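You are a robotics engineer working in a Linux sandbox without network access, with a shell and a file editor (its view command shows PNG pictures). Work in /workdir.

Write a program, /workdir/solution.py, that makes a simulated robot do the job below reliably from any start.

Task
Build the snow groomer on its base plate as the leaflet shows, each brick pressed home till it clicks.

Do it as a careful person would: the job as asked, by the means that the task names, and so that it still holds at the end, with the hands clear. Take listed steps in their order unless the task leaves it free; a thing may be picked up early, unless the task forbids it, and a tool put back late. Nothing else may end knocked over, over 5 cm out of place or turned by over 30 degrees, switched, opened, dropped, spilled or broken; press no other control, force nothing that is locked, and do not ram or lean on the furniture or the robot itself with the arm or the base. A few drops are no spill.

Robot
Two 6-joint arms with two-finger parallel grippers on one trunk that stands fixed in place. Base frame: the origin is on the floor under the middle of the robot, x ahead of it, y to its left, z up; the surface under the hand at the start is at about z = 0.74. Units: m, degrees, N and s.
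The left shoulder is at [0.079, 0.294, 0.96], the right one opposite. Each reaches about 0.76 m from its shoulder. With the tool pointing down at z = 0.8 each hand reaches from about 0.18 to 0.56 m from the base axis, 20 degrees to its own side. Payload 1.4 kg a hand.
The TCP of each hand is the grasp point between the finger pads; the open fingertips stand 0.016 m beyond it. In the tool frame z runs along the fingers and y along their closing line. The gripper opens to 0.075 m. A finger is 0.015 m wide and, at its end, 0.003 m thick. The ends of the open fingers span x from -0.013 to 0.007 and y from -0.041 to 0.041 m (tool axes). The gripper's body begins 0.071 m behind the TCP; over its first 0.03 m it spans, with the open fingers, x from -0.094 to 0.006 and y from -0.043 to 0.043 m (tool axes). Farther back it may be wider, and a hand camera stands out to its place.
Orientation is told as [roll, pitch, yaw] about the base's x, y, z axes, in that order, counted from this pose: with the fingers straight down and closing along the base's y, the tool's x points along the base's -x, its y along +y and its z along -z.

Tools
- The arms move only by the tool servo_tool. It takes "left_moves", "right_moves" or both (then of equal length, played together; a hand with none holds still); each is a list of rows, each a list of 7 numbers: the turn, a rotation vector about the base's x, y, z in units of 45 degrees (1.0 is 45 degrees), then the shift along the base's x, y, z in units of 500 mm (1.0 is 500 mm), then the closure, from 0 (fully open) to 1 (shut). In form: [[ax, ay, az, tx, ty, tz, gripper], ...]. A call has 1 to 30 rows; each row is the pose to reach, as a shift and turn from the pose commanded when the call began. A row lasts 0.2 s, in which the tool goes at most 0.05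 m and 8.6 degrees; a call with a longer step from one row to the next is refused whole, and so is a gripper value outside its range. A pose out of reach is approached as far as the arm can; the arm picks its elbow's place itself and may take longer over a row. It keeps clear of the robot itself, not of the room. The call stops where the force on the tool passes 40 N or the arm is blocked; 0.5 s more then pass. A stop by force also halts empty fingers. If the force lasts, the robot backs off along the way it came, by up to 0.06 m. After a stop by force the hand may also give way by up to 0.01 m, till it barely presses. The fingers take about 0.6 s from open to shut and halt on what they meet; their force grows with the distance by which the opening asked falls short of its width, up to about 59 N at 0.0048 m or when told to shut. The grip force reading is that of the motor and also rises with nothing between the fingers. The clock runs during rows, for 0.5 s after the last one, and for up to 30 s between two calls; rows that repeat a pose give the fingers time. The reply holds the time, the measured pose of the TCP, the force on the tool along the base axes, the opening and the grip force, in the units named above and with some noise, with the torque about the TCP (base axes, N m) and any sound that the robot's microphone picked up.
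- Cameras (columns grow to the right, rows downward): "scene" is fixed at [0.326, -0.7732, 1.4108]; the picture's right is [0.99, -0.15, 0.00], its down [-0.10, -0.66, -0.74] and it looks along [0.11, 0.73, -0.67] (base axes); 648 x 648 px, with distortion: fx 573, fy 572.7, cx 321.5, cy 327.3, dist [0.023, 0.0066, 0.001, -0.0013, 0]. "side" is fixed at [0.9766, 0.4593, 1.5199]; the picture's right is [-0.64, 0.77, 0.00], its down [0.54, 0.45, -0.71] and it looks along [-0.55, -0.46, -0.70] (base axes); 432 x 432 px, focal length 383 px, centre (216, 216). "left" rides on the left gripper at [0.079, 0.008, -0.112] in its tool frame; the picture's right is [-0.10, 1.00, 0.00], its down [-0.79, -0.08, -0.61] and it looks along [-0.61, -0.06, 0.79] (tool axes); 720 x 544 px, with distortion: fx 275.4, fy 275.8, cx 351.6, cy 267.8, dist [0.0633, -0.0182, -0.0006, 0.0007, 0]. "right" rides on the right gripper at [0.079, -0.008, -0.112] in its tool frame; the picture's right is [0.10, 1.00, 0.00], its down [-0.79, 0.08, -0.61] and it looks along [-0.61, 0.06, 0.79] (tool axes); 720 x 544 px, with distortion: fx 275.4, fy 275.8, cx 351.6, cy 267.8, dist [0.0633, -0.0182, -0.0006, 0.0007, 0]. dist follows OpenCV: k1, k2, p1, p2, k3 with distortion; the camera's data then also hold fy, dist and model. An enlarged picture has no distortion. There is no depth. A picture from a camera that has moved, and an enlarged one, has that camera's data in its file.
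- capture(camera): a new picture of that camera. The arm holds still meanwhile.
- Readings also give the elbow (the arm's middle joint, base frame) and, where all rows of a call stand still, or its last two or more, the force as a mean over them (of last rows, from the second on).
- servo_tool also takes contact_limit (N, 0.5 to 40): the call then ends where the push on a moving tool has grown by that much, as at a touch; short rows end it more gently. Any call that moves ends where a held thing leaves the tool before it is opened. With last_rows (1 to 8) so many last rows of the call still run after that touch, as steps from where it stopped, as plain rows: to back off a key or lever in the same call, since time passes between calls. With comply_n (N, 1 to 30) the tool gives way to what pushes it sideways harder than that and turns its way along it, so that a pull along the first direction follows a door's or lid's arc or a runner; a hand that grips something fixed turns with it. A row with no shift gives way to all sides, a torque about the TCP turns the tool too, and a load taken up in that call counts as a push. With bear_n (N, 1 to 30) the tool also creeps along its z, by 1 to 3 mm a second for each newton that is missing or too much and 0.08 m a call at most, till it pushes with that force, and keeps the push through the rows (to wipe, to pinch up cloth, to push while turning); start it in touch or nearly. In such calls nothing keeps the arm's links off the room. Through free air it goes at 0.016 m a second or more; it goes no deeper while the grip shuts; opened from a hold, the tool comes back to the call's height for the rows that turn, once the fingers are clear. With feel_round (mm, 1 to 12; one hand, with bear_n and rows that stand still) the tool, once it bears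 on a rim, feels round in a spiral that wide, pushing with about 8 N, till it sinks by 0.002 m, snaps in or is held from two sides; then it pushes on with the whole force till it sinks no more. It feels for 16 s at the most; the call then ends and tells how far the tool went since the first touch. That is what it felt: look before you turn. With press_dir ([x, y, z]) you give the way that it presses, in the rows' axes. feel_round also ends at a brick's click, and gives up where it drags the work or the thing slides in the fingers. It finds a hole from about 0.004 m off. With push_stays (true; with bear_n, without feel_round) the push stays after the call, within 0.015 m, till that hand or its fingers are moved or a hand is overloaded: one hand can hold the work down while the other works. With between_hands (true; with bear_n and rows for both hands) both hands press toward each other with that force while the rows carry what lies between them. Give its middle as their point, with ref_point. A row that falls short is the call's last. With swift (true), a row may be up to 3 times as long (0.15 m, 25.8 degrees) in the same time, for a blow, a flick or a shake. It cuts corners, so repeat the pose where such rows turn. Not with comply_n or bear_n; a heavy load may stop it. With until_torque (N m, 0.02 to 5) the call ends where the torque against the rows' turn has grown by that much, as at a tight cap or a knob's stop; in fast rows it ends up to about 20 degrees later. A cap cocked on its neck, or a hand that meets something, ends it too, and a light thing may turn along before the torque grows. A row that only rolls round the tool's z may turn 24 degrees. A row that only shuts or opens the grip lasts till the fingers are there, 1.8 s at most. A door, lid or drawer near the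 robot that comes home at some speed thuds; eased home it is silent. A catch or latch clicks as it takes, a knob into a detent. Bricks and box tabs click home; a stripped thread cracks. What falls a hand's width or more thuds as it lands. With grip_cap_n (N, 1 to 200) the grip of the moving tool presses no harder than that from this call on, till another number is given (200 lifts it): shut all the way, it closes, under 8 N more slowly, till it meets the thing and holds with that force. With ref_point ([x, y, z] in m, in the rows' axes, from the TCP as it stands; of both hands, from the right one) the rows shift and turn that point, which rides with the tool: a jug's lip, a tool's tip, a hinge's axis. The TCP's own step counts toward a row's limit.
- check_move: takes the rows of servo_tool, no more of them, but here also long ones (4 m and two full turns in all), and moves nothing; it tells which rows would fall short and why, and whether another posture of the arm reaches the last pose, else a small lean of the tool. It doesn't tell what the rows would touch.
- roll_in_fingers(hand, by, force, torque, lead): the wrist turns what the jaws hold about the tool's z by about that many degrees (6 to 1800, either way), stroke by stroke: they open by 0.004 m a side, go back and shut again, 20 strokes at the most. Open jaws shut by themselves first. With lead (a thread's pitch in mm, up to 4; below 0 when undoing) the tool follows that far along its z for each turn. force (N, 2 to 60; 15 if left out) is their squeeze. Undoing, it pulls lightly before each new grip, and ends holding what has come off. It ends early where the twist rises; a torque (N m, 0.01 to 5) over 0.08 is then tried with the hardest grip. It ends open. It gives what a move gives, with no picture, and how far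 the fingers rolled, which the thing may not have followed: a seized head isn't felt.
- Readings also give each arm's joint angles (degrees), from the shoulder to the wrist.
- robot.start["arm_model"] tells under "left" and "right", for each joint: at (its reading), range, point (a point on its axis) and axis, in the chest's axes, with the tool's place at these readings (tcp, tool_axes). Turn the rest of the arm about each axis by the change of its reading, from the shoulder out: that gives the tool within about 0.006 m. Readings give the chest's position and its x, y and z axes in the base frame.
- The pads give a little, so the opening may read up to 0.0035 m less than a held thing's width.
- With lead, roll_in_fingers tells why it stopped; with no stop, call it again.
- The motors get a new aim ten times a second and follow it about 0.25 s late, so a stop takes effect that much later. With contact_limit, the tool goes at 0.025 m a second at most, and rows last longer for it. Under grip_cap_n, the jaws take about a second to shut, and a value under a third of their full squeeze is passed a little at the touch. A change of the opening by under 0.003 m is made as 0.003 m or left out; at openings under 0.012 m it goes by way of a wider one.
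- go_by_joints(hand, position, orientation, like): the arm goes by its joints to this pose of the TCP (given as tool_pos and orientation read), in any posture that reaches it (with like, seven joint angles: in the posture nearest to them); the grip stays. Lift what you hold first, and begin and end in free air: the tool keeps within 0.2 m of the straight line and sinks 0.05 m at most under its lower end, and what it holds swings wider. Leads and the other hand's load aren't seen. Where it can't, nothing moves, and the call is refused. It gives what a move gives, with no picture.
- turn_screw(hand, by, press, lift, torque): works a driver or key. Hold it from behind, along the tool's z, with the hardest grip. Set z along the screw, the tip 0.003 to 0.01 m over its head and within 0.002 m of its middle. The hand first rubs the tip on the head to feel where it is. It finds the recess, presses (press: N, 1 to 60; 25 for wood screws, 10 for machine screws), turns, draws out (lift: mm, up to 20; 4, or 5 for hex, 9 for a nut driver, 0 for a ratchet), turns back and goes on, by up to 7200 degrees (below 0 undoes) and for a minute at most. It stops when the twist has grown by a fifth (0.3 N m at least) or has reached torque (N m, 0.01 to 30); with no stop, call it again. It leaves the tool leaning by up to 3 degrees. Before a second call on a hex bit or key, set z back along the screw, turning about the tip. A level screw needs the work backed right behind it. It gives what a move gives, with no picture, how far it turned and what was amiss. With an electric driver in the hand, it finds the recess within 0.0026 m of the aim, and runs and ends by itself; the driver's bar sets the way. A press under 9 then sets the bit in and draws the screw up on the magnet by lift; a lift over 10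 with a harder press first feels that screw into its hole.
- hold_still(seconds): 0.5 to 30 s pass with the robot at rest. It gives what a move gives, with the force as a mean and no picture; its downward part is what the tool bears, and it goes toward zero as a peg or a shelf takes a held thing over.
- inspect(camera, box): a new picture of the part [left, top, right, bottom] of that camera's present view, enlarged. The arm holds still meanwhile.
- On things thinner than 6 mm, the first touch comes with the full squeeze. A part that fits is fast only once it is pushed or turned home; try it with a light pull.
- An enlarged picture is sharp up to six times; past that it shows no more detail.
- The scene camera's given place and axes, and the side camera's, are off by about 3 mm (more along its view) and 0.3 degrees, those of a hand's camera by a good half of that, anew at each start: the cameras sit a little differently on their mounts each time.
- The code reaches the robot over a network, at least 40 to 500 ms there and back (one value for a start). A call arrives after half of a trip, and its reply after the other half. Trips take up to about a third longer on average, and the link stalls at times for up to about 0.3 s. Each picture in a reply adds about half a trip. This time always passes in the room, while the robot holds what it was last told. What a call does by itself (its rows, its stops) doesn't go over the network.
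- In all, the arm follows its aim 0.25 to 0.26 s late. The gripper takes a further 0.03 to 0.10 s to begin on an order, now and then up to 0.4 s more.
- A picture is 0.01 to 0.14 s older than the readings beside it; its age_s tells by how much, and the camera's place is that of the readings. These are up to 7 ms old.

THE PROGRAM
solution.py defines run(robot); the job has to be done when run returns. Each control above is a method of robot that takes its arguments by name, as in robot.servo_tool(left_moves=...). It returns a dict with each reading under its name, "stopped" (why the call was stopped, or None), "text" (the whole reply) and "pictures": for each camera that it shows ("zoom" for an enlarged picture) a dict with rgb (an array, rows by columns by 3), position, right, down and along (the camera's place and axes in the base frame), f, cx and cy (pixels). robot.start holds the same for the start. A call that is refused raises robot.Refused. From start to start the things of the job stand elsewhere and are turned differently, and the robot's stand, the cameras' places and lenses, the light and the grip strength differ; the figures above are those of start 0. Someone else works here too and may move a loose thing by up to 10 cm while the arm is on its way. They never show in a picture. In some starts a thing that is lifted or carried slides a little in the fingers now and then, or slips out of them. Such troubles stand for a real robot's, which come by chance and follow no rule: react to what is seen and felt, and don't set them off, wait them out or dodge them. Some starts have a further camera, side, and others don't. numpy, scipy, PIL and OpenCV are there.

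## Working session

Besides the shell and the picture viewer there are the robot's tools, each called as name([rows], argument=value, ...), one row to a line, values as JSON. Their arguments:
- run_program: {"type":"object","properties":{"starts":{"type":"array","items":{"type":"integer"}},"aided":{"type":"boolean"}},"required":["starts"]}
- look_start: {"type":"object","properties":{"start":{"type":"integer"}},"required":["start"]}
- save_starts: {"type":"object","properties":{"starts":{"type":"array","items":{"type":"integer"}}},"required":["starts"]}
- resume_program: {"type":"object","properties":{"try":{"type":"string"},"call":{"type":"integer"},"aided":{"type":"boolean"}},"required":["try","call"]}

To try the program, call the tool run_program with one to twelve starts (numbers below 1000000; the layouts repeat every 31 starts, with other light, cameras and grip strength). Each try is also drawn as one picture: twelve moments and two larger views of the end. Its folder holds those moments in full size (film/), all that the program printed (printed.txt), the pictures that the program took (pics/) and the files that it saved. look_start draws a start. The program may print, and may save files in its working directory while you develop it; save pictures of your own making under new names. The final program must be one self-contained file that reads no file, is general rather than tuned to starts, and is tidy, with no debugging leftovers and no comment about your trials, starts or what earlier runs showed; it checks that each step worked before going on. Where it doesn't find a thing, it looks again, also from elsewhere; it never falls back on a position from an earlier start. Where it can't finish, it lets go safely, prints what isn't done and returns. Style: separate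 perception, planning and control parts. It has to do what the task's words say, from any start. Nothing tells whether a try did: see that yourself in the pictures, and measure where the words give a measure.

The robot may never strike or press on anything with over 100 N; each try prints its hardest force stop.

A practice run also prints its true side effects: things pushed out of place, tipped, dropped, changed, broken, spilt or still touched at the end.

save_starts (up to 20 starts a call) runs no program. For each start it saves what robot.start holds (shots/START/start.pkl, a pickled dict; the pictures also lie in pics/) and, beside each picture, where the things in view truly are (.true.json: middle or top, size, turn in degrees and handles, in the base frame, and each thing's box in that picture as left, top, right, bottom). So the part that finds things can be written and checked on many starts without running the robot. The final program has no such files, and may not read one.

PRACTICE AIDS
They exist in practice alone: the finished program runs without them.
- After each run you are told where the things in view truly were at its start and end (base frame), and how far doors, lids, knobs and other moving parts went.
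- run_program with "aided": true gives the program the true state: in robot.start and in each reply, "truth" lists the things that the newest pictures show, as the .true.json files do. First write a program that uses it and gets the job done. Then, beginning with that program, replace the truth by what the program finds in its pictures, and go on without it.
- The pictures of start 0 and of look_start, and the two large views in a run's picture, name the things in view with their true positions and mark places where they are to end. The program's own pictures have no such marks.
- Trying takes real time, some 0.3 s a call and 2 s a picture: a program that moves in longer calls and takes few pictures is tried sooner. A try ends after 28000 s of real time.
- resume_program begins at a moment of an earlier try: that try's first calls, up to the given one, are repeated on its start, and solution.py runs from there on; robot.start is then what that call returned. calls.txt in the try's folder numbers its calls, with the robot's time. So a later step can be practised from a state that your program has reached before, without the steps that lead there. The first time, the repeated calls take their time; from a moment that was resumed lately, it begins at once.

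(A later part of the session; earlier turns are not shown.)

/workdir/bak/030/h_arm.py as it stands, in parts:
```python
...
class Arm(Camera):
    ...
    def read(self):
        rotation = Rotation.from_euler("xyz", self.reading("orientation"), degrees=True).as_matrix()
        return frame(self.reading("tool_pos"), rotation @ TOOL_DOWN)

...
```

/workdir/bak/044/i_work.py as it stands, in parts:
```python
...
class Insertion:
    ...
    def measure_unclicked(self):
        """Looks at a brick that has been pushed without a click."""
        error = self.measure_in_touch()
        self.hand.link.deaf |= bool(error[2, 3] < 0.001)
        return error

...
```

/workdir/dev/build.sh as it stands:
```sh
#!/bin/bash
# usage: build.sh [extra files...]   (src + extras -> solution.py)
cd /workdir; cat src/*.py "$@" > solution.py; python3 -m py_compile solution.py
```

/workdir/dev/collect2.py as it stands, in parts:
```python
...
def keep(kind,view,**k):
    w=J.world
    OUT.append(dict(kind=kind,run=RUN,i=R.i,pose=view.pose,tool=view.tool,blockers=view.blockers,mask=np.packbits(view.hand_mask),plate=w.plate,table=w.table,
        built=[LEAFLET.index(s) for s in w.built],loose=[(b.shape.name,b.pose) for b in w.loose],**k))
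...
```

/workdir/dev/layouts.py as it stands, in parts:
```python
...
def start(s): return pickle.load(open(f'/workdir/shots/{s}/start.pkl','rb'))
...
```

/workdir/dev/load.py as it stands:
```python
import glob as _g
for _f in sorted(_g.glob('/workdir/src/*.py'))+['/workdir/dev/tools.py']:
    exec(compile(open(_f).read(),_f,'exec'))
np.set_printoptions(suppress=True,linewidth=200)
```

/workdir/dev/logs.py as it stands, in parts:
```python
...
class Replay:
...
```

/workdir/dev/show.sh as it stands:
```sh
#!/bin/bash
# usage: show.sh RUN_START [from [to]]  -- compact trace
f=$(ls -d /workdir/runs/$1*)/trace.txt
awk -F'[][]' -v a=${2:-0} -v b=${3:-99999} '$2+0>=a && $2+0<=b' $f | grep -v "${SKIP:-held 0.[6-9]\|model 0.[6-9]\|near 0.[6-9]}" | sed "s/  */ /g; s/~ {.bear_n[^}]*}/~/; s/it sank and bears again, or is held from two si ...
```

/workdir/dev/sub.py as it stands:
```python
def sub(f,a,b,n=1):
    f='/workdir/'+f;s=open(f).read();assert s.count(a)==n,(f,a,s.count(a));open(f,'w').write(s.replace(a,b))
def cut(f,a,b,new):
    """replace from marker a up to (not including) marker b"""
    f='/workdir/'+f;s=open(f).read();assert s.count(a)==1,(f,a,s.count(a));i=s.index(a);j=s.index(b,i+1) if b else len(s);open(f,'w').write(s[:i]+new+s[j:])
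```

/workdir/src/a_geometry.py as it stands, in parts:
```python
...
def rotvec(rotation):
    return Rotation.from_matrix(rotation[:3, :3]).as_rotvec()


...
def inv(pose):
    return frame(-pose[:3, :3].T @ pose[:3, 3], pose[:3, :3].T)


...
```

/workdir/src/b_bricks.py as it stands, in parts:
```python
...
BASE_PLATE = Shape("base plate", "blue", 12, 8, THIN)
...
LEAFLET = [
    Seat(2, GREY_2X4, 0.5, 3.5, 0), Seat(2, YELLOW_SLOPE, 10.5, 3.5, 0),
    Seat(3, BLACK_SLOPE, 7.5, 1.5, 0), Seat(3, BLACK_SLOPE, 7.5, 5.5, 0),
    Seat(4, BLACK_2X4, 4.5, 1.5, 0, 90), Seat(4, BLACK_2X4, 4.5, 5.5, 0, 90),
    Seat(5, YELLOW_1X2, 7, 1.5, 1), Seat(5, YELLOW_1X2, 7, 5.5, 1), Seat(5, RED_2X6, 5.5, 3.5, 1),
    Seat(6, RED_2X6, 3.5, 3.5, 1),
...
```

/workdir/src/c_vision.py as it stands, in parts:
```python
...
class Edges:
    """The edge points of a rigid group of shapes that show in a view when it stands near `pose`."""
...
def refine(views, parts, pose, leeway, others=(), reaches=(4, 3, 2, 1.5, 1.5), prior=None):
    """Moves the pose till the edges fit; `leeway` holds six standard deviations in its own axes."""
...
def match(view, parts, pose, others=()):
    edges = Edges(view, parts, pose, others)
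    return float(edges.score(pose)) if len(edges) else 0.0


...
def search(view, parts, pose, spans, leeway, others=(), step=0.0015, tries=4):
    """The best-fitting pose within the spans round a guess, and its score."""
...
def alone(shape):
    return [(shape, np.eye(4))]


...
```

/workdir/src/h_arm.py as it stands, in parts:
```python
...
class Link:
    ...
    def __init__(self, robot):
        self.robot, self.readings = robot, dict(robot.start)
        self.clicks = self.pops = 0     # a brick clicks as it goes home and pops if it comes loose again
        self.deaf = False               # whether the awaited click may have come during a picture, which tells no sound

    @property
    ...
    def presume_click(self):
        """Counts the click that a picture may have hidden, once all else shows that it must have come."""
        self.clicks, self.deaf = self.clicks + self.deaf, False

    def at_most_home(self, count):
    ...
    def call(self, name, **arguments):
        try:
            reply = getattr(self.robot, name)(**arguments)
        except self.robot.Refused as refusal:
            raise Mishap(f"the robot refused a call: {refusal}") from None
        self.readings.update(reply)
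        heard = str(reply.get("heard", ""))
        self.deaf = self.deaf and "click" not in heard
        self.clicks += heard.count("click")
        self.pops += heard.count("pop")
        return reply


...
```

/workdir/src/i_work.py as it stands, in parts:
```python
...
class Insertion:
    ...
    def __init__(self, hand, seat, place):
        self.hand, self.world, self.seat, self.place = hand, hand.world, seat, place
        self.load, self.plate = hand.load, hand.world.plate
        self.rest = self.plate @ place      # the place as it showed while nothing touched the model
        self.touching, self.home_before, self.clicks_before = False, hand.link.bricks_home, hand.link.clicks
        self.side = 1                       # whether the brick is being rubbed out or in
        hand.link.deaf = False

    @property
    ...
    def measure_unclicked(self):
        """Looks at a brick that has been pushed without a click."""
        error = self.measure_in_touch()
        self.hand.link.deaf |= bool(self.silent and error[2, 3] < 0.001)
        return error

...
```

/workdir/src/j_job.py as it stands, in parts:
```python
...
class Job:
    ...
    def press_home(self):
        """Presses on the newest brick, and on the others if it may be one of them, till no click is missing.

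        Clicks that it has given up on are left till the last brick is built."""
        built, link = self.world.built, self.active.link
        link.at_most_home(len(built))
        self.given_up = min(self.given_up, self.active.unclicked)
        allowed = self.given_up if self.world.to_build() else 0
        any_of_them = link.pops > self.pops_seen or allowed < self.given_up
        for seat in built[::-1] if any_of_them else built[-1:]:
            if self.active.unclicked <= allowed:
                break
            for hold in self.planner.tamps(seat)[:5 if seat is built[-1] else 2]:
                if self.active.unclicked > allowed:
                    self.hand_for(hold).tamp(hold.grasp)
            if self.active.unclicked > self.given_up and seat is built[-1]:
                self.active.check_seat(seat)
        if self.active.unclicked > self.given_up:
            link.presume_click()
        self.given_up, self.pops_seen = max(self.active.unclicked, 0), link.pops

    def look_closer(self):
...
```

```bash
cd /workdir && python3 - <<'EOF'
exec(open('/workdir/dev/sub.py').read())
sub('src/h_arm.py','''        self.deaf = self.deaf and "click" not in heard
''','')
sub('src/h_arm.py','''        self.deaf = False               # whether the awaited click may have come during a picture, which tells no sound
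''','''        self.deaf = False               # whether an awaited click may have come during a picture, which tells no sound
''')
sub('src/h_arm.py','''        self.clicks, self.deaf = self.clicks + self.deaf, False
''','''        print("a click wasn't heard; it may have come during a picture, and pressing again has brought no other")
        self.clicks += 1
''')
sub('src/i_work.py','bool(self.silent and error[2, 3] < 0.001)','bool(error[2, 3] < 0.001)')
sub('src/i_work.py','''        hand.link.deaf = False
''','')
sub('src/j_job.py','''        if self.active.unclicked > self.given_up:
            link.presume_click()
        self.given_up, self.pops_seen = max(self.active.unclicked, 0), link.pops
''','''        if link.deaf and self.active.unclicked > self.given_up:
            link.presume_click()
        self.given_up, self.pops_seen, link.deaf = max(self.active.unclicked, 0), link.pops, False
''')
EOF
sed -n 14,50p src/h_arm.py; sed -n 158,186p src/j_job.py
echo; for r in runs/04[2-5]_*; do echo $r pops $(grep -c "heard.*pop" $r/trace.txt) capped $(grep -c CAPPED $r/trace.txt) presumed $(grep -c PRESUMED $r/trace.txt) tamps $(grep -c "TAMP" $r/trace.txt); done
```

```text
class Link:
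    """Passes calls to the robot and keeps its newest readings."""

    def __init__(self, robot):
        self.robot, self.readings = robot, dict(robot.start)
        self.clicks = self.pops = 0     # a brick clicks as it goes home and pops if it comes loose again
        self.deaf = False               # whether an awaited click may have come during a picture, which tells no sound

    @property
    def bricks_home(self):
        return self.clicks - self.pops

    def presume_click(self):
        """Counts the click that a picture may have hidden, once all else shows that it must have come."""
        print("a click wasn't heard; it may have come during a picture, and pressing again has brought no other")
        self.clicks += 1

    def at_most_home(self, count):
        """A click too many follows a pop that went unheard."""
        self.clicks -= max(self.bricks_home - count, 0)

    def call(self, name, **arguments):
        try:
            reply = getattr(self.robot, name)(**arguments)
        except self.robot.Refused as refusal:
            raise Mishap(f"the robot refused a call: {refusal}") from None
        self.readings.update(reply)
        heard = str(reply.get("heard", ""))
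        self.clicks += heard.count("click")
        self.pops += heard.count("pop")
        return reply


def cut_short(reply):
    return bool(reply["stopped"]) or "out of reach" in reply["text"]

        if not step:
            raise Mishap(f"there is no room for the {load.brick.shape}")
        self.put(self.use(hand), step.goal)

    def press_home(self):
        """Presses on the newest brick, and on the others if it may be one of them, till no click is missing.

        Clicks that it has given up on are left till the last brick is built."""
        built, link = self.world.built, self.active.link
        link.at_most_home(len(built))
        self.given_up = min(self.given_up, self.active.unclicked)
        allowed = self.given_up if self.world.to_build() else 0
        any_of_them = link.pops > self.pops_seen or allowed < self.given_up
        for seat in built[::-1] if any_of_them else built[-1:]:
            if self.active.unclicked <= allowed:
                break
            for hold in self.planner.tamps(seat)[:5 if seat is built[-1] else 2]:
                if self.active.unclicked > allowed:
                    self.hand_for(hold).tamp(hold.grasp)
            if self.active.unclicked > self.given_up and seat is built[-1]:
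                self.active.check_seat(seat)
        if link.deaf and self.active.unclicked > self.given_up:
            link.presume_click()
        self.given_up, self.pops_seen, link.deaf = max(self.active.unclicked, 0), link.pops, False

    def look_closer(self):
        """Makes sure of where the bricks for the next seat are; from afar they may seem out of reach."""
        for brick in [b for b in self.world.loose if b.shape is self.world.to_build()[0].shape]:
            hand = self.by_nearness(brick.pose[:3, 3])[0]

runs/042_start172 pops 0 capped 0 presumed 0 tamps 0
runs/042_start173 pops 0 capped 0 presumed 0 tamps 0
runs/042_start174 pops 0 capped 0 presumed 0 tamps 0
runs/042_start175 pops 0 capped 0 presumed 0 tamps 0
runs/042_start176 pops 0 capped 0 presumed 0 tamps 0
runs/042_start177 pops 0 capped 0 presumed 0 tamps 0
runs/042_start178 pops 2 capped 0 presumed 0 tamps 1
runs/042_start179 pops 2 capped 0 presumed 0 tamps 1
runs/043_start180 pops 0 capped 0 presumed 0 tamps 0
runs/043_start181 pops 0 capped 0 presumed 0 tamps 0
runs/043_start182 pops 3 capped 0 presumed 0 tamps 3
runs/043_start183 pops 2 capped 0 presumed 0 tamps 1
runs/043_start184 pops 0 capped 0 presumed 0 tamps 0
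runs/043_start185 pops 0 capped 0 presumed 0 tamps 0
runs/043_start186 pops 1 capped 0 presumed 0 tamps 27
runs/043_start187 pops 1 capped 0 presumed 0 tamps 0
runs/044_start188 pops 1 capped 0 presumed 0 tamps 5
runs/044_start189 pops 1 capped 0 presumed 0 tamps 5
runs/044_start190 pops 0 capped 0 presumed 0 tamps 4
runs/044_start191 pops 0 capped 0 presumed 0 tamps 4
runs/044_start192 pops 1 capped 0 presumed 1 tamps 8
runs/044_start193 pops 3 capped 0 presumed 0 tamps 5
runs/044_start194 pops 1 capped 0 presumed 1 tamps 8
runs/044_start195 pops 1 capped 0 presumed 0 tamps 4
runs/045_start192 pops 0 capped 0 presumed 0 tamps 0
runs/045_start194 pops 3 capped 0 presumed 0 tamps 2
runs/045_start196 pops 1 capped 0 presumed 0 tamps 30
runs/045_start197 pops 0 capped 0 presumed 0 tamps 0
runs/045_start198 pops 0 capped 0 presumed 0 tamps 0
runs/045_start199 pops 4 capped 0 presumed 0 tamps 1
runs/045_start200 pops 0 capped 0 presumed 0 tamps 0
runs/045_start201 pops 1 capped 0 presumed 0 tamps 1
```

```bash
cd /workdir && cat exp/listen.py; sed -n 450,462p runs/045_start196/calls.txt | cut -c1-150; grep -n "pop" runs/044_start194/trace.txt runs/044_start192/trace.txt; head -c 900 shots/0/pics/000_scene.true.json 2>/dev/null || ls shots | head
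```

```text
def run(robot):
    for k in range(3):
        r = robot.hold_still(seconds=3)
        print(r['time_s'], r['right_contact_force'], r.get('heard'))
450 818.5 s servo_tool
451 819.8 s servo_tool
452 820.1 s inspect
453 823.5 s servo_tool
454 825.4 s servo_tool
455 827.3 s servo_tool
456 829.3 s servo_tool
457 829.5 s inspect
458 833.6 s servo_tool
459 835.0 s servo_tool
460 836.3 s servo_tool
461 836.5 s inspect
462 841.4 s servo_tool
runs/044_start194/trace.txt:304:[473]       ~ {}  heard: pop, click
runs/044_start192/trace.txt:526:[746]       ~ {}  heard: pop, click
{"time_s": 0.0, "things": [{"name": "light blue base plate", "centre": [0.548, -0.017, 0.745], "size": [0.192, 0.128, 0.011], "yaw": -160.0, "tilt": 0, "foot_top_z": [0.74, 0.751], "box": [313, 276, 441, 352]}, {"name": "yellow two-by-four sloped brick", "centre": [0.418, -0.206, 0.752], "size": [0.032, 0.064, 0.023], "yaw": -99.0, "tilt": 0, "foot_top_z": [0.74, 0.763], "box": [300, 385, 343, 409]}, {"name": "grey two-by-four brick", "centre": [0.662, 0.224, 0.752], "size": [0.064, 0.032, 0.023], "yaw": -75.0, "tilt": 0, "foot_top_z": [0.74, 0.763], "box": [389, 219, 417, 245]}, {"name": "black two-by-two sloped brick", "centre": [0.595, -0.186, 0.752], "size": [0.032, 0.032, 0.023], "yaw": 104.0, "tilt": 0, "foot_top_z": [0.74, 0.763], "box": [416, 366, 444, 388]}, {"name": "black two-by-two sloped brick", "centre": [0.329, -0.179, 0.752], "size": [0.032, 0.032, 0.023], "yaw": -136.0, 
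```

```bash
cd /workdir && cat > exp/listen.py <<'EOF'
def run(robot):
    print(robot.start['time_s'], robot.start.get('heard'))
    for s in (0.5, 0.5, 2, 3, 3):
        r = robot.hold_still(seconds=s)
        print(r['time_s'], r['left_contact_force'], r['right_contact_force'], r.get('heard'))
EOF
cp exp/listen.py solution.py; W=170 dev/show.sh 044_start194 465 490; W=170 dev/show.sh 044_start192 738 760
```

```text
[465] n -0.1 0.0 -4.6 -> 0.7 -0.4 3.8 lead -1.4 -0.2 -1.5 F 3.5
[466] Et 0.9 -0.8 4.2 -0.4 0.0 -0.0 off 1.19 s 0.81 0.70 F -0.2 0.0 3.5
[466] rub aim 0.0 T2.0
[467] n -3.0 0.6 0.6 -> 1.1 -0.8 4.8 lead -4.5 0.2 -1.2 F 4.3
[468] n -3.2 0.0 0.9 -> -1.3 -0.8 4.7 lead -5.2 0.1 -0.1 F 0.2
[469] n 3.4 0.0 -0.9 -> -1.2 -1.4 4.1 lead -1.9 0.5 -0.6 F 0.3
[470] Et 0.3 -0.2 3.6 -0.6 -0.1 0.0 off 0.38 s 0.81 0.70 F -2.5 -0.7 0.3
[471] press 18 F 2.1 0.9 16.6 T 0.01 0.1 0.07
[472] press 30 F 5.4 2.4 24.5 T -0.05 -0.12 0.1
[473] ~ {} heard: pop, click
[473] press 36 F 8.9 3.3 30.5 T 0.14 -0.04 0.16
[474] press 18 F 3.1 0.7 22.8 T 0.24 -0.27 0.19
[476] Et -0.2 0.1 0.2 0.1 0.7 -0.0 off 0.26 s 0.72 0.71 F 3.1 0.7 22.8
[476] RELEASE full F 3.1 0.7 22.8
[477] press 12 F 2.4 -0.8 13.3 T 0.24 -0.35 0.14
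[480] DONE short 1 q [ 20. 23. 110. 22. 104. 35.]
[480] TAMP right [-7. -0. 66.] -10/14t
[486] press 18 F 0.7 0.6 17.6 T 0.06 0.16 -0.07
[487] press 30 F 2.3 0.6 27.9 T 0.05 0.25 -0.12
[488] press 36 F 4.3 1.5 30.3 T -0.05 0.25 -0.11
[489] ~ {} the force on the tool passed its limit at 44 N (the readings are from after the stop)
[489] press 46 F 0.8 0.7 12.7 T 0.01 0.22 -0.02
[490] ease F -1.7 1.0 4.8 T 0.0 0.04 -0.03
[739] E -0.4 -0.8 6.5 -0.2 -0.3 -0.3 off 0.95 s 0.75 0.73 F -1.8 -1.2 -0.6
[741] E 1.4 -0.9 7.4 -0.0 -0.1 -0.4 off 1.65 s 0.75 0.73 F -3.2 -1.3 -0.3
[743] E -0.2 -0.4 6.1 -0.3 -0.3 -0.5 off 0.58 s 0.75 0.74 F 2.9 -0.7 0.3
[743] LAND -0.2 -0.4 6.1 T2.0
[744] n 0.1 0.0 -3.7 -> -0.4 0.1 3.4 lead 1.2 0.2 -0.1 F 0.6
[745] Et 0.0 0.2 3.9 -0.2 -0.2 -0.4 off 0.33 s 0.75 0.73 F -3.5 -1.6 0.6
[746] ~ {} heard: pop, click
[746] press 18 F -1.6 -0.9 16.1 T 0.04 -0.13 0.05
[747] press 30 F 1.5 -1.8 28.4 T 0.14 0.0 0.05
[748] press 36 F 1.1 -0.9 32.4 T 0.16 -0.06 0.0
[749] press 18 F 0.1 0.2 22.7 T 0.23 -0.15 0.03
[750] Et -0.1 0.1 -0.4 0.0 -0.2 -0.3 off 0.18 s 0.75 0.73 F 0.1 0.2 22.7
[750] RELEASE full F 0.1 0.2 22.7
[751] press 12 F 1.2 0.0 11.2 T 0.06 -0.06 0.02
[754] DONE short 1 q [17. 44. 67. 68. 91. 46.]
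[754] TAMP right [ 8. 0. 111.] 10/14t
[760] press 18 F -0.9 -2.7 13.9 T 0.01 0.02 -0.01
```

resume_program(try="045_start196", call=456)

```text
start 196: the program ran to its end; ended at 842 s after 5 calls; force stops 0; side effects: groomer is still touched; picture: runs/046_start196/film.png
truly, at the start (base frame, m): light blue base plate middle [0.505, 0.102, 0.745], turned 5.0 degrees; yellow two-by-four sloped brick middle [0.491, -0.354, 0.752], turned 55.0 degrees; grey two-by-four brick middle [0.532, 0.252, 0.752], turned 173.0 degrees; black two-by-two sloped brick middle [0.605, -0.366, 0.752], turned -71.0 degrees; black two-by-two sloped brick middle [0.602, -0.197, 0.752], turned -94.0 degrees; black two-by-four brick middle [0.424, -0.127, 0.752], turned -93.0 degrees; black two-by-four brick middle [0.496, -0.023, 0.752], turned -102.0 degrees; red two-by-six brick middle [0.687, 0.283, 0.752], turned 52.0 degrees; yellow one-by-two brick middle [0.367, -0.065, 0.752], turned -113.0 degrees; yellow one-by-two brick middle [0.495, 0.324, 0.752], turned -6.0 degrees; red two-by-six brick middle [0.491, -0.126, 0.752], turned -70.0 degrees; white two-by-four brick middle [0.374, -0.204, 0.752], turned -17.0 degrees; red two-by-four sloped brick middle [0.58, -0.271, 0.752], turned -84.0 degrees; red two-by-four building plate middle [0.411, -0.434, 0.745], turned -76.0 degrees; orange round brick middle [0.515, 0.391, 0.752], turned -63.0 degrees; grey round brick middle [0.481, 0.471, 0.752], turned 37.0 degrees
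truly, at the end (base frame, m): light blue base plate middle [0.452, 0.147, 0.745], turned 2.0 degrees; yellow two-by-four sloped brick middle [0.372, 0.145, 0.758], turned -178.0 degrees; grey two-by-four brick middle [0.532, 0.149, 0.758], turned 92.0 degrees; black two-by-two sloped brick middle [0.419, 0.178, 0.758], turned -179.0 degrees; black two-by-two sloped brick middle [0.421, 0.115, 0.758], turned -178.0 degrees; black two-by-four brick middle [0.469, 0.116, 0.758], turned -179.0 degrees; black two-by-four brick middle [0.467, 0.18, 0.758], turned -179.0 degrees; red two-by-six brick middle [0.687, 0.283, 0.752], turned 52.0 degrees; yellow one-by-two brick middle [0.429, 0.115, 0.777], turned -89.0 degrees; yellow one-by-two brick middle [0.427, 0.179, 0.777], turned -89.0 degrees; red two-by-six brick middle [0.452, 0.147, 0.777], turned -88.0 degrees; white two-by-four brick middle [0.374, -0.204, 0.752], turned -17.0 degrees; red two-by-four sloped brick middle [0.58, -0.271, 0.752], turned -84.0 degrees; red two-by-four building plate middle [0.411, -0.434, 0.745], turned -76.0 degrees; orange round brick middle [0.515, 0.391, 0.752], turned -63.0 degrees; grey round brick middle [0.481, 0.471, 0.752], turned 37.0 degrees
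829.3 click
830.5 [0.7, -0.6, 22.0] [0.4, -0.3, -0.1] None
831.8 [1.2, -1.0, 22.3] [-0.1, 0.3, 0.7] None
834.5 [2.1, -0.7, 22.2] [-0.4, -0.2, -0.9] None
838.3 [0.6, -0.8, 22.0] [0.4, -0.2, 0.2] None
842.1 [1.3, -1.2, 21.9] [-0.3, 0.1, -0.5] None
```

```bash
cd /workdir && dev/build.sh && wc -l solution.py; cat src/b_bricks.py | sed -n 120,169p
```

```text
2969 solution.py
# Notes
## Leaflet (same 15 bricks in all 31 layouts). Plate 12 (u) x 8 (v), pitch 16 mm, brick 19.2 high, plates 6.4, studs ~4.2
step2: grey 2x4 u0-1 v2-5 L0; yellow slope 2x4 u10-11 v2-5 L0 (studs u=10, slopes to +u)
step3: black slope 2x2 u7-8 v1-2 and v5-6 L0 (studs u=7)
step4: black 2x4 u3-6 v1-2 and v5-6 L0
step5: yellow 1x2 u7 v1-2, v5-6 L1; red 2x6 u5-6 v1-6 L1
step6: red 2x6 u3-4 v1-6 L1
step7: white 2x4 u5-6 v2-5 L2
step8: red plate 2x4 u5-6 v2-5 L3; red slope 2x4 u3-4 v2-5 L2 (studs u=4, slopes to -u)
step9: grey round 1x1 u4 v2 L3; orange round 2x2 u5-6 v3-4 L3+1/3
shots/N/ hold start.pkl + truth for layouts 0..30
LEAFLET = [
    Seat(2, GREY_2X4, 0.5, 3.5, 0), Seat(2, YELLOW_SLOPE, 10.5, 3.5, 0),
    Seat(3, BLACK_SLOPE, 7.5, 1.5, 0), Seat(3, BLACK_SLOPE, 7.5, 5.5, 0),
    Seat(4, BLACK_2X4, 4.5, 1.5, 0, 90), Seat(4, BLACK_2X4, 4.5, 5.5, 0, 90),
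    Seat(5, YELLOW_1X2, 7, 1.5, 1), Seat(5, YELLOW_1X2, 7, 5.5, 1), Seat(5, RED_2X6, 5.5, 3.5, 1),
    Seat(6, RED_2X6, 3.5, 3.5, 1),
    Seat(7, WHITE_2X4, 5.5, 3.5, 2),
    Seat(8, RED_PLATE, 5.5, 3.5, 3), Seat(8, RED_SLOPE, 3.5, 3.5, 2, 180),
    Seat(9, GREY_ROUND, 4, 2, 3), Seat(9, ORANGE_ROUND, 5.5, 3.5, 3 + THIN / BRICK),
]

TABLE = 0.74        # about; the true height is measured
OPEN = 0.075
TIP = 0.016         # the fingertips' place along the tool's z
FINGER_POINT = np.array([0.0071, 0.0, 0.0138])       # between the fingers' corners that stand out in their camera
# Sections of a finger, from its tip up: z, least x, greatest x, thickness (tool frame).
FINGER = np.array([[TIP, -0.0055, 0.007, 0.0025], [-0.012, -0.030, 0.007, 0.0067],
                   [-0.033, -0.052, 0.008, 0.016], [-0.060, -0.097, 0.009, 0.028]])


def box_points(low, high, step=1.0):
    axes = [np.linspace(a, b, int((b - a) / step) + 2) for a, b in zip(low, high)]
    return np.array(list(itertools.product(*axes)))


# The gripper's body, the wrist motor, the camera's arm and the camera (tool frame).
HAND = np.vstack([box_points((-0.097, -0.055, -0.1), (0.009, 0.055, -0.06), 0.041),
                  box_points((-0.135, -0.03, -0.2), (-0.07, 0.03, -0.14)),
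                  box_points((0.0, -0.008, -0.131), (0.075, 0.008, -0.13), 0.02),
                  apply(frame((0.086, 0, -0.122), turn([0, -0.66, 0])),
                        box_points((-0.011, -0.019, -0.011), (0.011, 0.019, 0.011), 0.02))])


def hand_blocks(opening, grown):
    """Corner points of the convex pieces of the hand that its own camera sees."""
    fingers = [np.array([[x, side * (opening / 2 + y), z + grown] for z, x0, x1, thick in FINGER[i:i + 2]
                         for x in (x0 - grown, x1 + grown) for y in (-grown / 2, thick + grown)])
               for side in (-1, 1) for i in range(len(FINGER) - 1)]
    return fingers + [box_points((-0.097, -0.06, -0.12), (0.009 + grown, 0.06, -0.06 + grown))]


@functools.lru_cache(None)
def hand_points(narrowest, widest):
    """Points on the hand while the fingers move between two openings."""
    points = []
    for z in TIP - np.array([0, 3, 6, 10, 14, 19, 25, 32, 40, 50, 62]) / 1000:
        x0, x1, thick = (np.interp(-z, -FINGER[:, 0], FINGER[:, i]) for i in (1, 2, 3))
        points += [[x, side * y, z] for x in np.linspace(x0, x1, 3 + int((x1 - x0) / 0.02))
                   for y in (narrowest / 2, widest / 2 + thick) for side in (-1, 1)]
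    return np.vstack([points, HAND])
```

```bash
cd /workdir && ls runs/046_start196 runs/046_start196/film runs/045_start196 | head -60; ls runs/045_start196/pics | wc -l; cat dev/pics.py; grep "STEP\|TAMP\|heard" runs/044_start194/trace.txt | sed -n 18,70p | cut -c1-120
```

```text
runs/045_start196:
calls.txt
cases.pkl
film
film.png
log.pkl
pics
printed.txt
solution.py
trace.txt

runs/046_start196:
calls.txt
film
film.png
printed.txt
solution.py

runs/046_start196/film:
00_0s.png
01_25s.png
02_74s.png
03_99s.png
04_143s.png
05_203s.png
06_262s.png
07_368s.png
08_457s.png
09_565s.png
10_779s.png
11_842s.png
664
import sys
exec(open('/workdir/dev/load.py').read()); import pickle; exec(open('/workdir/dev/logs.py').read())
L=load_log(sys.argv[1]); ims=[]
for i in map(int,sys.argv[2:]):
    while not (L[i][0] in('capture','inspect') and L[i][2].get('pictures')): i+=1
    c=list(L[i][2]['pictures'])[0]
    im=cv2.imread(pic_path(L,i,c)); im=cv2.resize(im,(440,332)); cv2.putText(im,str(i),(5,25),0,0.8,(0,255,255),2); ims.append(im)
while len(ims)%3: ims.append(0*ims[0])
cv2.imwrite('/tmp/m.png',np.vstack([np.hstack(ims[i:i+3]) for i in range(0,len(ims),3)]))
[323] STEP BUILD black 2x4 brick right 0/32 cost 0.2 from [ 0.452 -0.491] to [-0.016  0.032] t=601
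[352]       ~ {}  heard: click
[356] STEP relay yellow 1x2 brick left 0/16 cost 3.3 from [0.372 0.24 ] to [0.37 0.11] t=660
[371] STEP BUILD yellow 1x2 brick right 0/32 cost 0.0 from [0.37 0.11] to [ 0.024 -0.032] t=694
[392]       ~ {}  heard: click
[395] STEP relay yellow 1x2 brick left 30/32 cost 4.3 from [0.658 0.316] to [0.37 0.11] t=740
[412] STEP BUILD yellow 1x2 brick right 0/32 cost 0.0 from [0.371 0.108] to [0.024 0.032] t=781
[440]       ~ {}  heard: click
[443] STEP BUILD red 2x6 brick right 20/32 cost 4.2 from [ 0.611 -0.43 ] to [0. 0.] t=835
[473]       ~ {}  heard: pop, click
[480] TAMP right [-7. -0. 66.] -10/14t
[492] TAMP right [ 9. -0. 66.] -10/14t
[504] TAMP right [ 0. 40. 66.] 10/14t
[516] TAMP right [ -0. -41.  66.] -10/14t
[529] STEP relay red 2x6 brick left 20/32 cost 7.0 from [0.415 0.345] to [ 0.49 -0.03] t=991
[546] STEP BUILD red 2x6 brick right 0/25t cost 2.0 from [ 0.49  -0.031] to [-0.032  0.   ] t=1029
[582]       ~ {}  heard: click
[586] STEP BUILD white 2x4 brick right 0/32 cost 0.3 from [0.4   0.033] to [0. 0.] t=1098
[610]       ~ {}  heard: click
[614] STEP BUILD red 2x4 plate right 0/32 cost 0.5 from [ 0.53  -0.356] to [0. 0.] t=1146
[632]       ~ {}  heard: click
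[636] STEP BUILD red 2x4 slope right 20/64 cost 3.0 from [ 0.555 -0.505] to [-0.032  0.   ] t=1185
[664]       ~ {}  heard: click
[668] STEP relay grey round brick left 0/16 cost 3.7 from [0.372 0.19 ] to [0.37 0.11] t=1241
[684] STEP BUILD grey round brick right 0/16 cost 0.5 from [0.369 0.109] to [-0.024 -0.024] t=1277
[737]       ~ {}  heard: click
[743] STEP relay orange round brick left 0/32 cost 3.3 from [0.494 0.225] to [0.37 0.11] t=1372
[759] STEP BUILD orange round brick right 0/32 cost 0.0 from [0.37  0.111] to [0. 0.] t=1407
[779]       ~ {}  heard: click
[782] TAMP right [-24. -24. 103.] 0/4t
[793] TAMP right [-24.  24.  85.] -10/4t
[805] TAMP right [24. 40. 66.] -10/4t
[816] TAMP right [ 24. -40.  66.] -10/4t
```

```bash
cd /workdir && cat runs/*/trace.txt | grep -o "heard: .*" | sort | uniq -c | sort -rn; python3 - <<'EOF'
import pickle
L=pickle.load(open('/workdir/runs/045_start196/log.pkl','rb'))
for i in (455,456):
    print(i, {k:v for k,v in L[i][2].items() if k in('heard','stopped','time_s')}); print([x for x in L[i][2]['text'].split('\n') if 'heard' in x])
EOF
```

```text
   1613 heard: click
     80 heard: pop
     44 heard: click, pop
     12 heard: click, pop, click
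      8 heard: pop, click
      4 heard: pop, click, pop
      4 heard: click, click
      2 heard: thud
      1 heard: thud, thud, thud, thud
      1 heard: pop, pop, thud, thud, thud
      1 heard: pop, pop, thud, thud
      1 heard: pop, pop, pop, click
      1 heard: pop, pop
      1 heard: pop, click, click
      1 heard: click, pop, click, pop, click
      1 heard: click, pop, click, pop
455 {'stopped': None, 'time_s': 827.3, 'heard': 'pop'}
['heard: pop']
456 {'stopped': None, 'time_s': 829.3, 'heard': 'click'}
['heard: click']
```

```bash
cd /workdir && cat > /tmp/pops.py <<'EOF'
import glob,re
for f in sorted(glob.glob('/workdir/runs/0[34]*/trace.txt')):
    if int(f.split('/')[-2][:3])<31: continue
    cur=None; ev=[]; out=[]
    for l in open(f):
        if 'STEP' in l or 'FINISH' in l:
            if cur and any('pop' in e for e in ev): out.append(cur+': '+' | '.join(ev))
            cur=' '.join(l.split()[2:6]); ev=[]
        elif 'heard' in l: ev.append(re.search('heard: ([a-z, ]*)',l).group(1).strip())
        elif 'RELEASE' in l: ev.append('REL')
        elif 'TAMP' in l: ev.append('T'+re.sub(r'[ .]+',' ',re.search(r'\[ *-?\d[^\]]*\]',l.split('TAMP')[1]).group(0)).replace('[ ','[').replace(' ]',']'))
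    for o in out: print(f.split('/')[-2].replace('_start','/'),o[:210])
EOF
python3 /tmp/pops.py
```

```text
031/140 BUILD black 2x2 slope: click | pop | T[24 -32 47] | click
031/140 BUILD black 2x2 slope: click | pop | T[24 32 47] | click
031/140 BUILD black 2x4 brick: click, pop | click
031/141 BUILD yellow 1x2 brick: click | pop | T[24 -32 65] | click
031/141 BUILD grey round brick: click, pop | click | pop | T[-24 -24 103] | click
031/141 BUILD orange round brick: click | pop | T[0 -8 111] | click
031/142 BUILD yellow 1x2 brick: click, pop | pop, click | pop | T[24 32 65] | click | T[21 32 66] | T[24 32 66] | T[24 -32 65] | click
031/142 BUILD red 2x6 brick: click | pop, pop | T[7 0 66] | click | T[9 -0 66] | T[-9 0 66] | T[-0 39 66] | T[-0 -40 65] | T[21 32 66] | T[24 -32 65] | T[25 -32 66] | T[-32 24 47] | T[-32 40 47] | T[-24 -32 47] | T[-32
031/143 BUILD black 2x2 slope: click, pop | click | pop | T[24 -32 47] | click
031/144 BUILD black 2x2 slope: click | pop | T[25 -32 47] | click
031/144 BUILD yellow 1x2 brick: click | pop | T[24 -32 65] | click
031/144 BUILD grey round brick: click | pop | T[-24 -24 103] | click
031/145 BUILD black 2x2 slope: click | pop | T[21 32 47] | click
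031/145 BUILD orange round brick: click | pop | T[0 -8 111] | click
031/146 BUILD black 2x2 slope: click | pop | click
031/147 BUILD black 2x2 slope: click | pop | T[25 -32 47] | click
031/147 BUILD black 2x2 slope: click | pop | T[25 32 47] | click
031/147 BUILD black 2x4 brick: click, pop | click, pop | click, pop | click, pop | click, pop, click
031/147 BUILD red 2x4 slope: click | pop | T[-25 -0 85] | click
033/150 relay yellow 1x2 brick: pop | T[24 -32 65] | click
033/152 relay red 2x6 brick: pop | T[24 32 65] | click
033/155 BUILD white 2x4 brick: click | REL | pop | T[-0 7 85] | click
033/156 BUILD black 2x4 brick: click, pop | REL | click
033/156 BUILD white 2x4 brick: click | REL | pop | T[-7 -0 85] | click
035/1 BUILD yellow 1x2 brick: click, pop | click | pop | click | REL | pop | T[24 32 66] | click
036/148 BUILD white 2x4 brick: click | REL | pop | T[-7 -0 85] | T[9 -0 85] | T[-8 0 85] | T[-0 23 86] | T[-0 -24 84] | T[-39 -0 66] | T[-24 0 66] | T[24 -32 66] | click
036/160 BUILD yellow 1x2 brick: click, pop | REL | click
036/160 BUILD yellow 1x2 brick: click, pop | REL | click
036/160 BUILD red 2x6 brick: pop | REL | T[-7 -0 66] | click | T[9 -0 66] | T[-9 0 66] | T[0 40 65] | T[-0 -40 66] | T[24 32 65] | click
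036/161 BUILD red 2x6 brick: click | REL | pop | T[-24 0 66] | T[-24 -0 65] | T[-40 0 66] | T[-32 40 65] | click
036/163 BUILD yellow 2x4 slope: click | REL | pop | T[73 -0 47] | click
036/163 BUILD yellow 1x2 brick: click | REL | pop | T[24 -32 65] | click
037/164 BUILD red 2x4 plate: click | REL | pop | T[7 0 92] | T[8 0 92] | T[-9 0 92] | T[0 24 92] | T[-0 -24 91] | T[-39 -0 66] | T[-32 -8 66] | T[72 0 47] | T[71 0 47] | T[-72 0 47] | T[-71 -0 47]
037/169 BUILD orange round brick: click | REL | pop | T[0 -8 111] | T[7 0 111] | T[-9 0 111] | T[0 8 111] | T[-24 -24 103] | click
037/170 BUILD yellow 1x2 brick: click, pop | click | REL
037/171 BUILD yellow 2x4 slope: click | REL | pop, click, pop | T[72 0 47] | click
042/178 BUILD yellow 1x2 brick: click, pop | REL | click, pop | T[24 32 65] | click
042/179 BUILD yellow 1x2 brick: click, pop, click | REL | pop | T[24 32 65] | click
043/182 BUILD yellow 1x2 brick: click, pop | REL | click, pop | T[24 -32 65] | click
043/182 BUILD red 2x6 brick: pop | REL | T[-8 0 66] | click | T[8 0 66] | click
043/183 BUILD black 2x2 slope: click, pop | click | REL | pop | T[25 32 47] | click
043/186 BUILD orange round brick: click | REL | T[-7 -0 111] | T[9 -0 111] | T[-8 0 111] | T[0 9 111] | T[-0 -8 111] | T[-24 -24 103] | T[-23 -24 104] | T[-24 7 85] | T[-24 8 84] | T[-0 -24 92] | T[0 24 92] | T[-32 40 
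043/187 BUILD red 2x6 brick: click, pop | click | REL
044/188 BUILD yellow 1x2 brick: click | REL | pop | T[24 -32 65] | click
044/189 BUILD orange round brick: click | REL | pop | T[7 0 111] | click | T[-24 -24 103] | T[-24 24 85] | T[24 40 65] | T[24 -40 66]
044/192 BUILD orange round brick: pop, click | REL | T[8 0 111] | T[-8 0 111] | T[0 8 110] | T[-0 -8 111] | T[-24 -24 103] | T[-24 24 85] | T[24 40 66] | click | T[24 -40 66]
044/193 BUILD black 2x2 slope: click | REL | pop, click
044/193 BUILD yellow 1x2 brick: click, pop | click | REL | pop, click, pop | T[24 -32 65] | click
044/194 BUILD red 2x6 brick: pop, click | REL | T[-7 -0 66] | T[9 -0 66] | T[0 40 66] | T[-0 -41 66]
044/195 BUILD yellow 1x2 brick: REL | click, pop | click
045/194 BUILD black 2x2 slope: click, pop | REL | click, pop | T[25 32 47] | click
045/194 BUILD orange round brick: click | REL | pop | T[-7 -0 111] | click
045/196 BUILD red 2x6 brick: pop | click | REL | T[-0 7 66] | T[8 -0 65] | T[-8 0 66] | T[0 40 66] | T[-0 -41 66] | T[24 32 65] | T[24 -32 65] | T[-24 32 47] | T[-32 40 47] | T[-24 -32 47] | T[-32 -23 47] | T[73 -0 47]
045/199 BUILD yellow 1x2 brick: click, pop | click, pop | click, pop, click | REL | pop | T[24 -32 65] | click
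045/201 BUILD orange round brick: click, pop | click | REL
```

```bash
cd /workdir && cat dev/logs.py dev/load.py; sed -n 1,119p src/b_bricks.py | grep -n "class \|def " 
```

```text
# offline helpers (exec after load.py)
import os,json,glob
def load_log(run): 
    run=glob.glob('/workdir/runs/%s*'%run)[0] if not os.path.isdir(run) else run
    L=pickle.load(open(run+'/log.pkl','rb'));load_log.run=run
    return L
def with_pics(L,i):
    r=dict(L[i][2]);r['pictures']={c:dict(p,rgb=cv2.imread(pic_path(L,i,c))[:,:,::-1].copy()) for c,p in r.get('pictures',{}).items()}
    return r
def pic_path(L,i,c='zoom'):
    if i==0: return '%s/pics/000_%s.png'%(load_log.run,c)
    files=sorted((f for f in glob.glob(load_log.run+'/pics/*.png') if '/000_' not in f),key=lambda f:int(os.path.basename(f).split('_')[0]))
    return files[sum(bool(x[2].get('pictures')) for x in L[1:i])]
def read_pose(r,n): return frame(r[n+'_tool_pos'],Rotation.from_euler('xyz',r[n+'_orientation'],degrees=True).as_matrix()@TOOL_DOWN)
class Replay:
    class Refused(Exception): pass
    class End(BaseException): pass
    def __init__(s,run,stop=None):
        s.L=load_log(run);s.i=0;s.start=with_pics(s.L,0);s.stop=stop or len(s.L)-1
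    def __getattr__(s,name):
        def f(**k):
            if s.i>=s.stop: raise s.End()
            s.i+=1
            assert s.L[s.i][0]==name,(s.i,s.L[s.i][0],name)
            return with_pics(s.L,s.i)
        return f
import glob as _g
for _f in sorted(_g.glob('/workdir/src/*.py'))+['/workdir/dev/tools.py']:
    exec(compile(open(_f).read(),_f,'exec'))
np.set_printoptions(suppress=True,linewidth=200)
14:def hull_planes(points):
18:def line_samples(a, b, step):
24:def ring_samples(centres, radius, count):
30:class Shape:
33:    def __init__(self, name, colour, nx, ny, height=BRICK, form="box"):
68:    def underside(self):
81:    def settled(self, rotation):
86:    def __repr__(self):
105:class Seat:
115:    def pose(self):
```

```bash
cd /workdir && cat > dev/each.py <<'EOF'
# usage: each.py RUN first last -- replays a run and measures every built brick against the plate in each plate picture
import sys,pickle
exec(open('/workdir/dev/load.py').read()); exec(open('/workdir/dev/logs.py').read())
run,a,b=sys.argv[1],int(sys.argv[2]),int(sys.argv[3])
R=Replay(run,b); keep=[]
old=fit_model
def fit_model(view,parts,guesses,others=(),span=.006):
    r=old(view,parts,guesses,others,span)
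    if R.i>=a:
        view._fields={}
        keep.append((R.i,view,r[0],[LEAFLET.index(s) for s in J.world.built],[(s.name,p) for s,p in others]))
    return r
J=Job(R)
try: J.run()
except Replay.End: pass
except AssertionError as e: print('diverged',e)
out=[]
for i,view,plate,built,others in keep:
    parts=alone(BASE_PLATE)+[(LEAFLET[k].shape,LEAFLET[k].pose) for k in built]
    row={}
    for n,k in enumerate(built):
        s=LEAFLET[k]; rest=[(sh,plate@p) for j,(sh,p) in enumerate(parts) if j!=n+1]
        if len(Edges(view,alone(s.shape),plate@s.pose,rest))<60: continue
        p=refine([view],alone(s.shape),plate@s.pose,np.array([.0007,.0007,.0007,.02,.02,.02]),rest,(3,2,1.5,1.5))
        row[k]=np.r_[(inv(plate)@p-s.pose)[:3,3]*1e3,np.degrees(rotvec(inv(plate)@p@inv(s.pose))),match(view,alone(s.shape),p,rest)]
    out.append((i,row))
pickle.dump(out,open('/tmp/each_%s.pkl'%run,'wb'))
print(len(out))
EOF
(timeout 560 python3 dev/each.py 045_start196 380 700 > /tmp/each196.txt 2>&1 &) ; timeout 560 python3 dev/each.py 044_start194 400 600; sleep 20; cat /tmp/each196.txt
```

```text
the grey 2x4 brick isn't where it was
   [159]  heard: click
   [201]  heard: click
   [230]  heard: click
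   [274]  heard: click
   [319]  heard: click
   [352]  heard: click
   [392]  heard: click
   [440]  heard: click
   [473]  heard: pop, click
   [489] the force on the tool passed its limit at 44 N (the readings are from after the stop)
   [501] the force on the tool passed its limit at 42 N (the readings are from after the stop)
   [513] the force on the tool passed its limit at 45 N (the readings are from after the stop)
   [525] the force on the tool passed its limit at 42 N (the readings are from after the stop)
diverged (531, 'servo_tool', 'inspect')
26
```

```bash
cd /workdir && cat /tmp/each196.txt | tail -3; cat > /tmp/e2.py <<'EOF'
import pickle,sys,numpy as np
np.set_printoptions(suppress=True,linewidth=200,precision=2)
N='grey ysl bslA bslB b24A b24B y12A y12B red1 red2 white plate rsl grnd ornd'.split()
out=pickle.load(open('/tmp/each_%s.pkl'%sys.argv[1],'rb')); cut=int(sys.argv[2])
for k in range(10):
    for name,rows in (('before',[r[k] for i,r in out if i<cut and k in r]),('after ',[r[k] for i,r in out if i>cut and k in r])):
        rows=[r for r in rows if r[6]>.4]
        if rows: print('%-6s'%N[k],name,'n=%2d'%len(rows),np.median(rows,0),'sd',np.std(rows,0)[:6])
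EOF
python3 /tmp/e2.py 045_start196 455; echo; python3 /tmp/e2.py 044_start194 473
```

```text
grey   before n=10 [-0.19  0.23 -0.24  0.03 -0.01 -0.04  0.67] sd [0.1  0.11 0.15 0.04 0.11 0.06]
grey   after  n=11 [-0.04  0.03 -0.11 -0.04  0.   -0.01  0.73] sd [0.07 0.08 0.1  0.06 0.14 0.06]
ysl    before n=15 [ 0.08  0.04  0.02 -0.07 -0.21 -0.03  0.74] sd [0.11 0.05 0.12 0.08 0.35 0.04]
ysl    after  n=11 [ 0.11  0.06  0.01 -0.16 -0.27  0.02  0.72] sd [0.06 0.08 0.06 0.23 0.15 0.05]
bslB   before n= 2 [-0.01 -0.05  0.01  0.01  0.41  0.05  0.5 ] sd [0.05 0.01 0.09 0.07 0.28 0.01]
bslB   after  n= 4 [-0.23  0.17 -0.25  0.69  0.61  0.03  0.42] sd [0.2  0.06 0.05 0.2  0.52 0.08]
b24A   before n=14 [ 0.03  0.1  -0.16  0.04 -0.23 -0.13  0.49] sd [0.09 0.18 0.1  0.15 0.13 0.21]
b24A   after  n= 9 [ 0.05  0.06 -0.02 -0.02 -0.37 -0.14  0.66] sd [0.08 0.12 0.12 0.24 0.22 0.16]
b24B   before n= 1 [-0.09 -0.12 -0.37 -0.27  0.07  0.08  0.65] sd [0. 0. 0. 0. 0. 0.]
b24B   after  n= 8 [ 0.1   0.11 -0.16  0.02 -0.25  0.06  0.61] sd [0.04 0.05 0.06 0.18 0.14 0.19]
y12A   before n=15 [-0.02 -0.1   0.09  0.26  0.21  0.11  0.79] sd [0.11 0.09 0.07 0.07 0.2  0.15]
y12A   after  n=11 [ 0.13 -0.08  0.1   0.13 -0.11 -0.03  0.78] sd [0.2  0.04 0.07 0.08 0.51 0.08]
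y12B   before n= 3 [ 0.13 -0.1   0.09 -0.24 -0.26  0.28  0.69] sd [0.24 0.05 0.02 0.22 0.55 0.04]
y12B   after  n= 8 [ 0.22 -0.14  0.15 -0.33 -0.16  0.27  0.77] sd [0.1  0.06 0.05 0.15 0.18 0.1 ]
red1   after  n=10 [ 0.04 -0.07  0.03 -0.03 -0.29 -0.05  0.76] sd [0.08 0.07 0.11 0.08 0.33 0.07]Traceback (most recent call last):
  File "/tmp/e2.py", line 4, in <module>
    out=pickle.load(open('/tmp/each_%s.pkl'%sys.argv[1],'rb')); cut=int(sys.argv[2])
                    ~~~~^^^^^^^^^^^^^^^^^^^^^^^^^^^^^^^^^^^^^
FileNotFoundError: [Errno 2] No such file or directory: '/tmp/each_045_start196.pkl'
```

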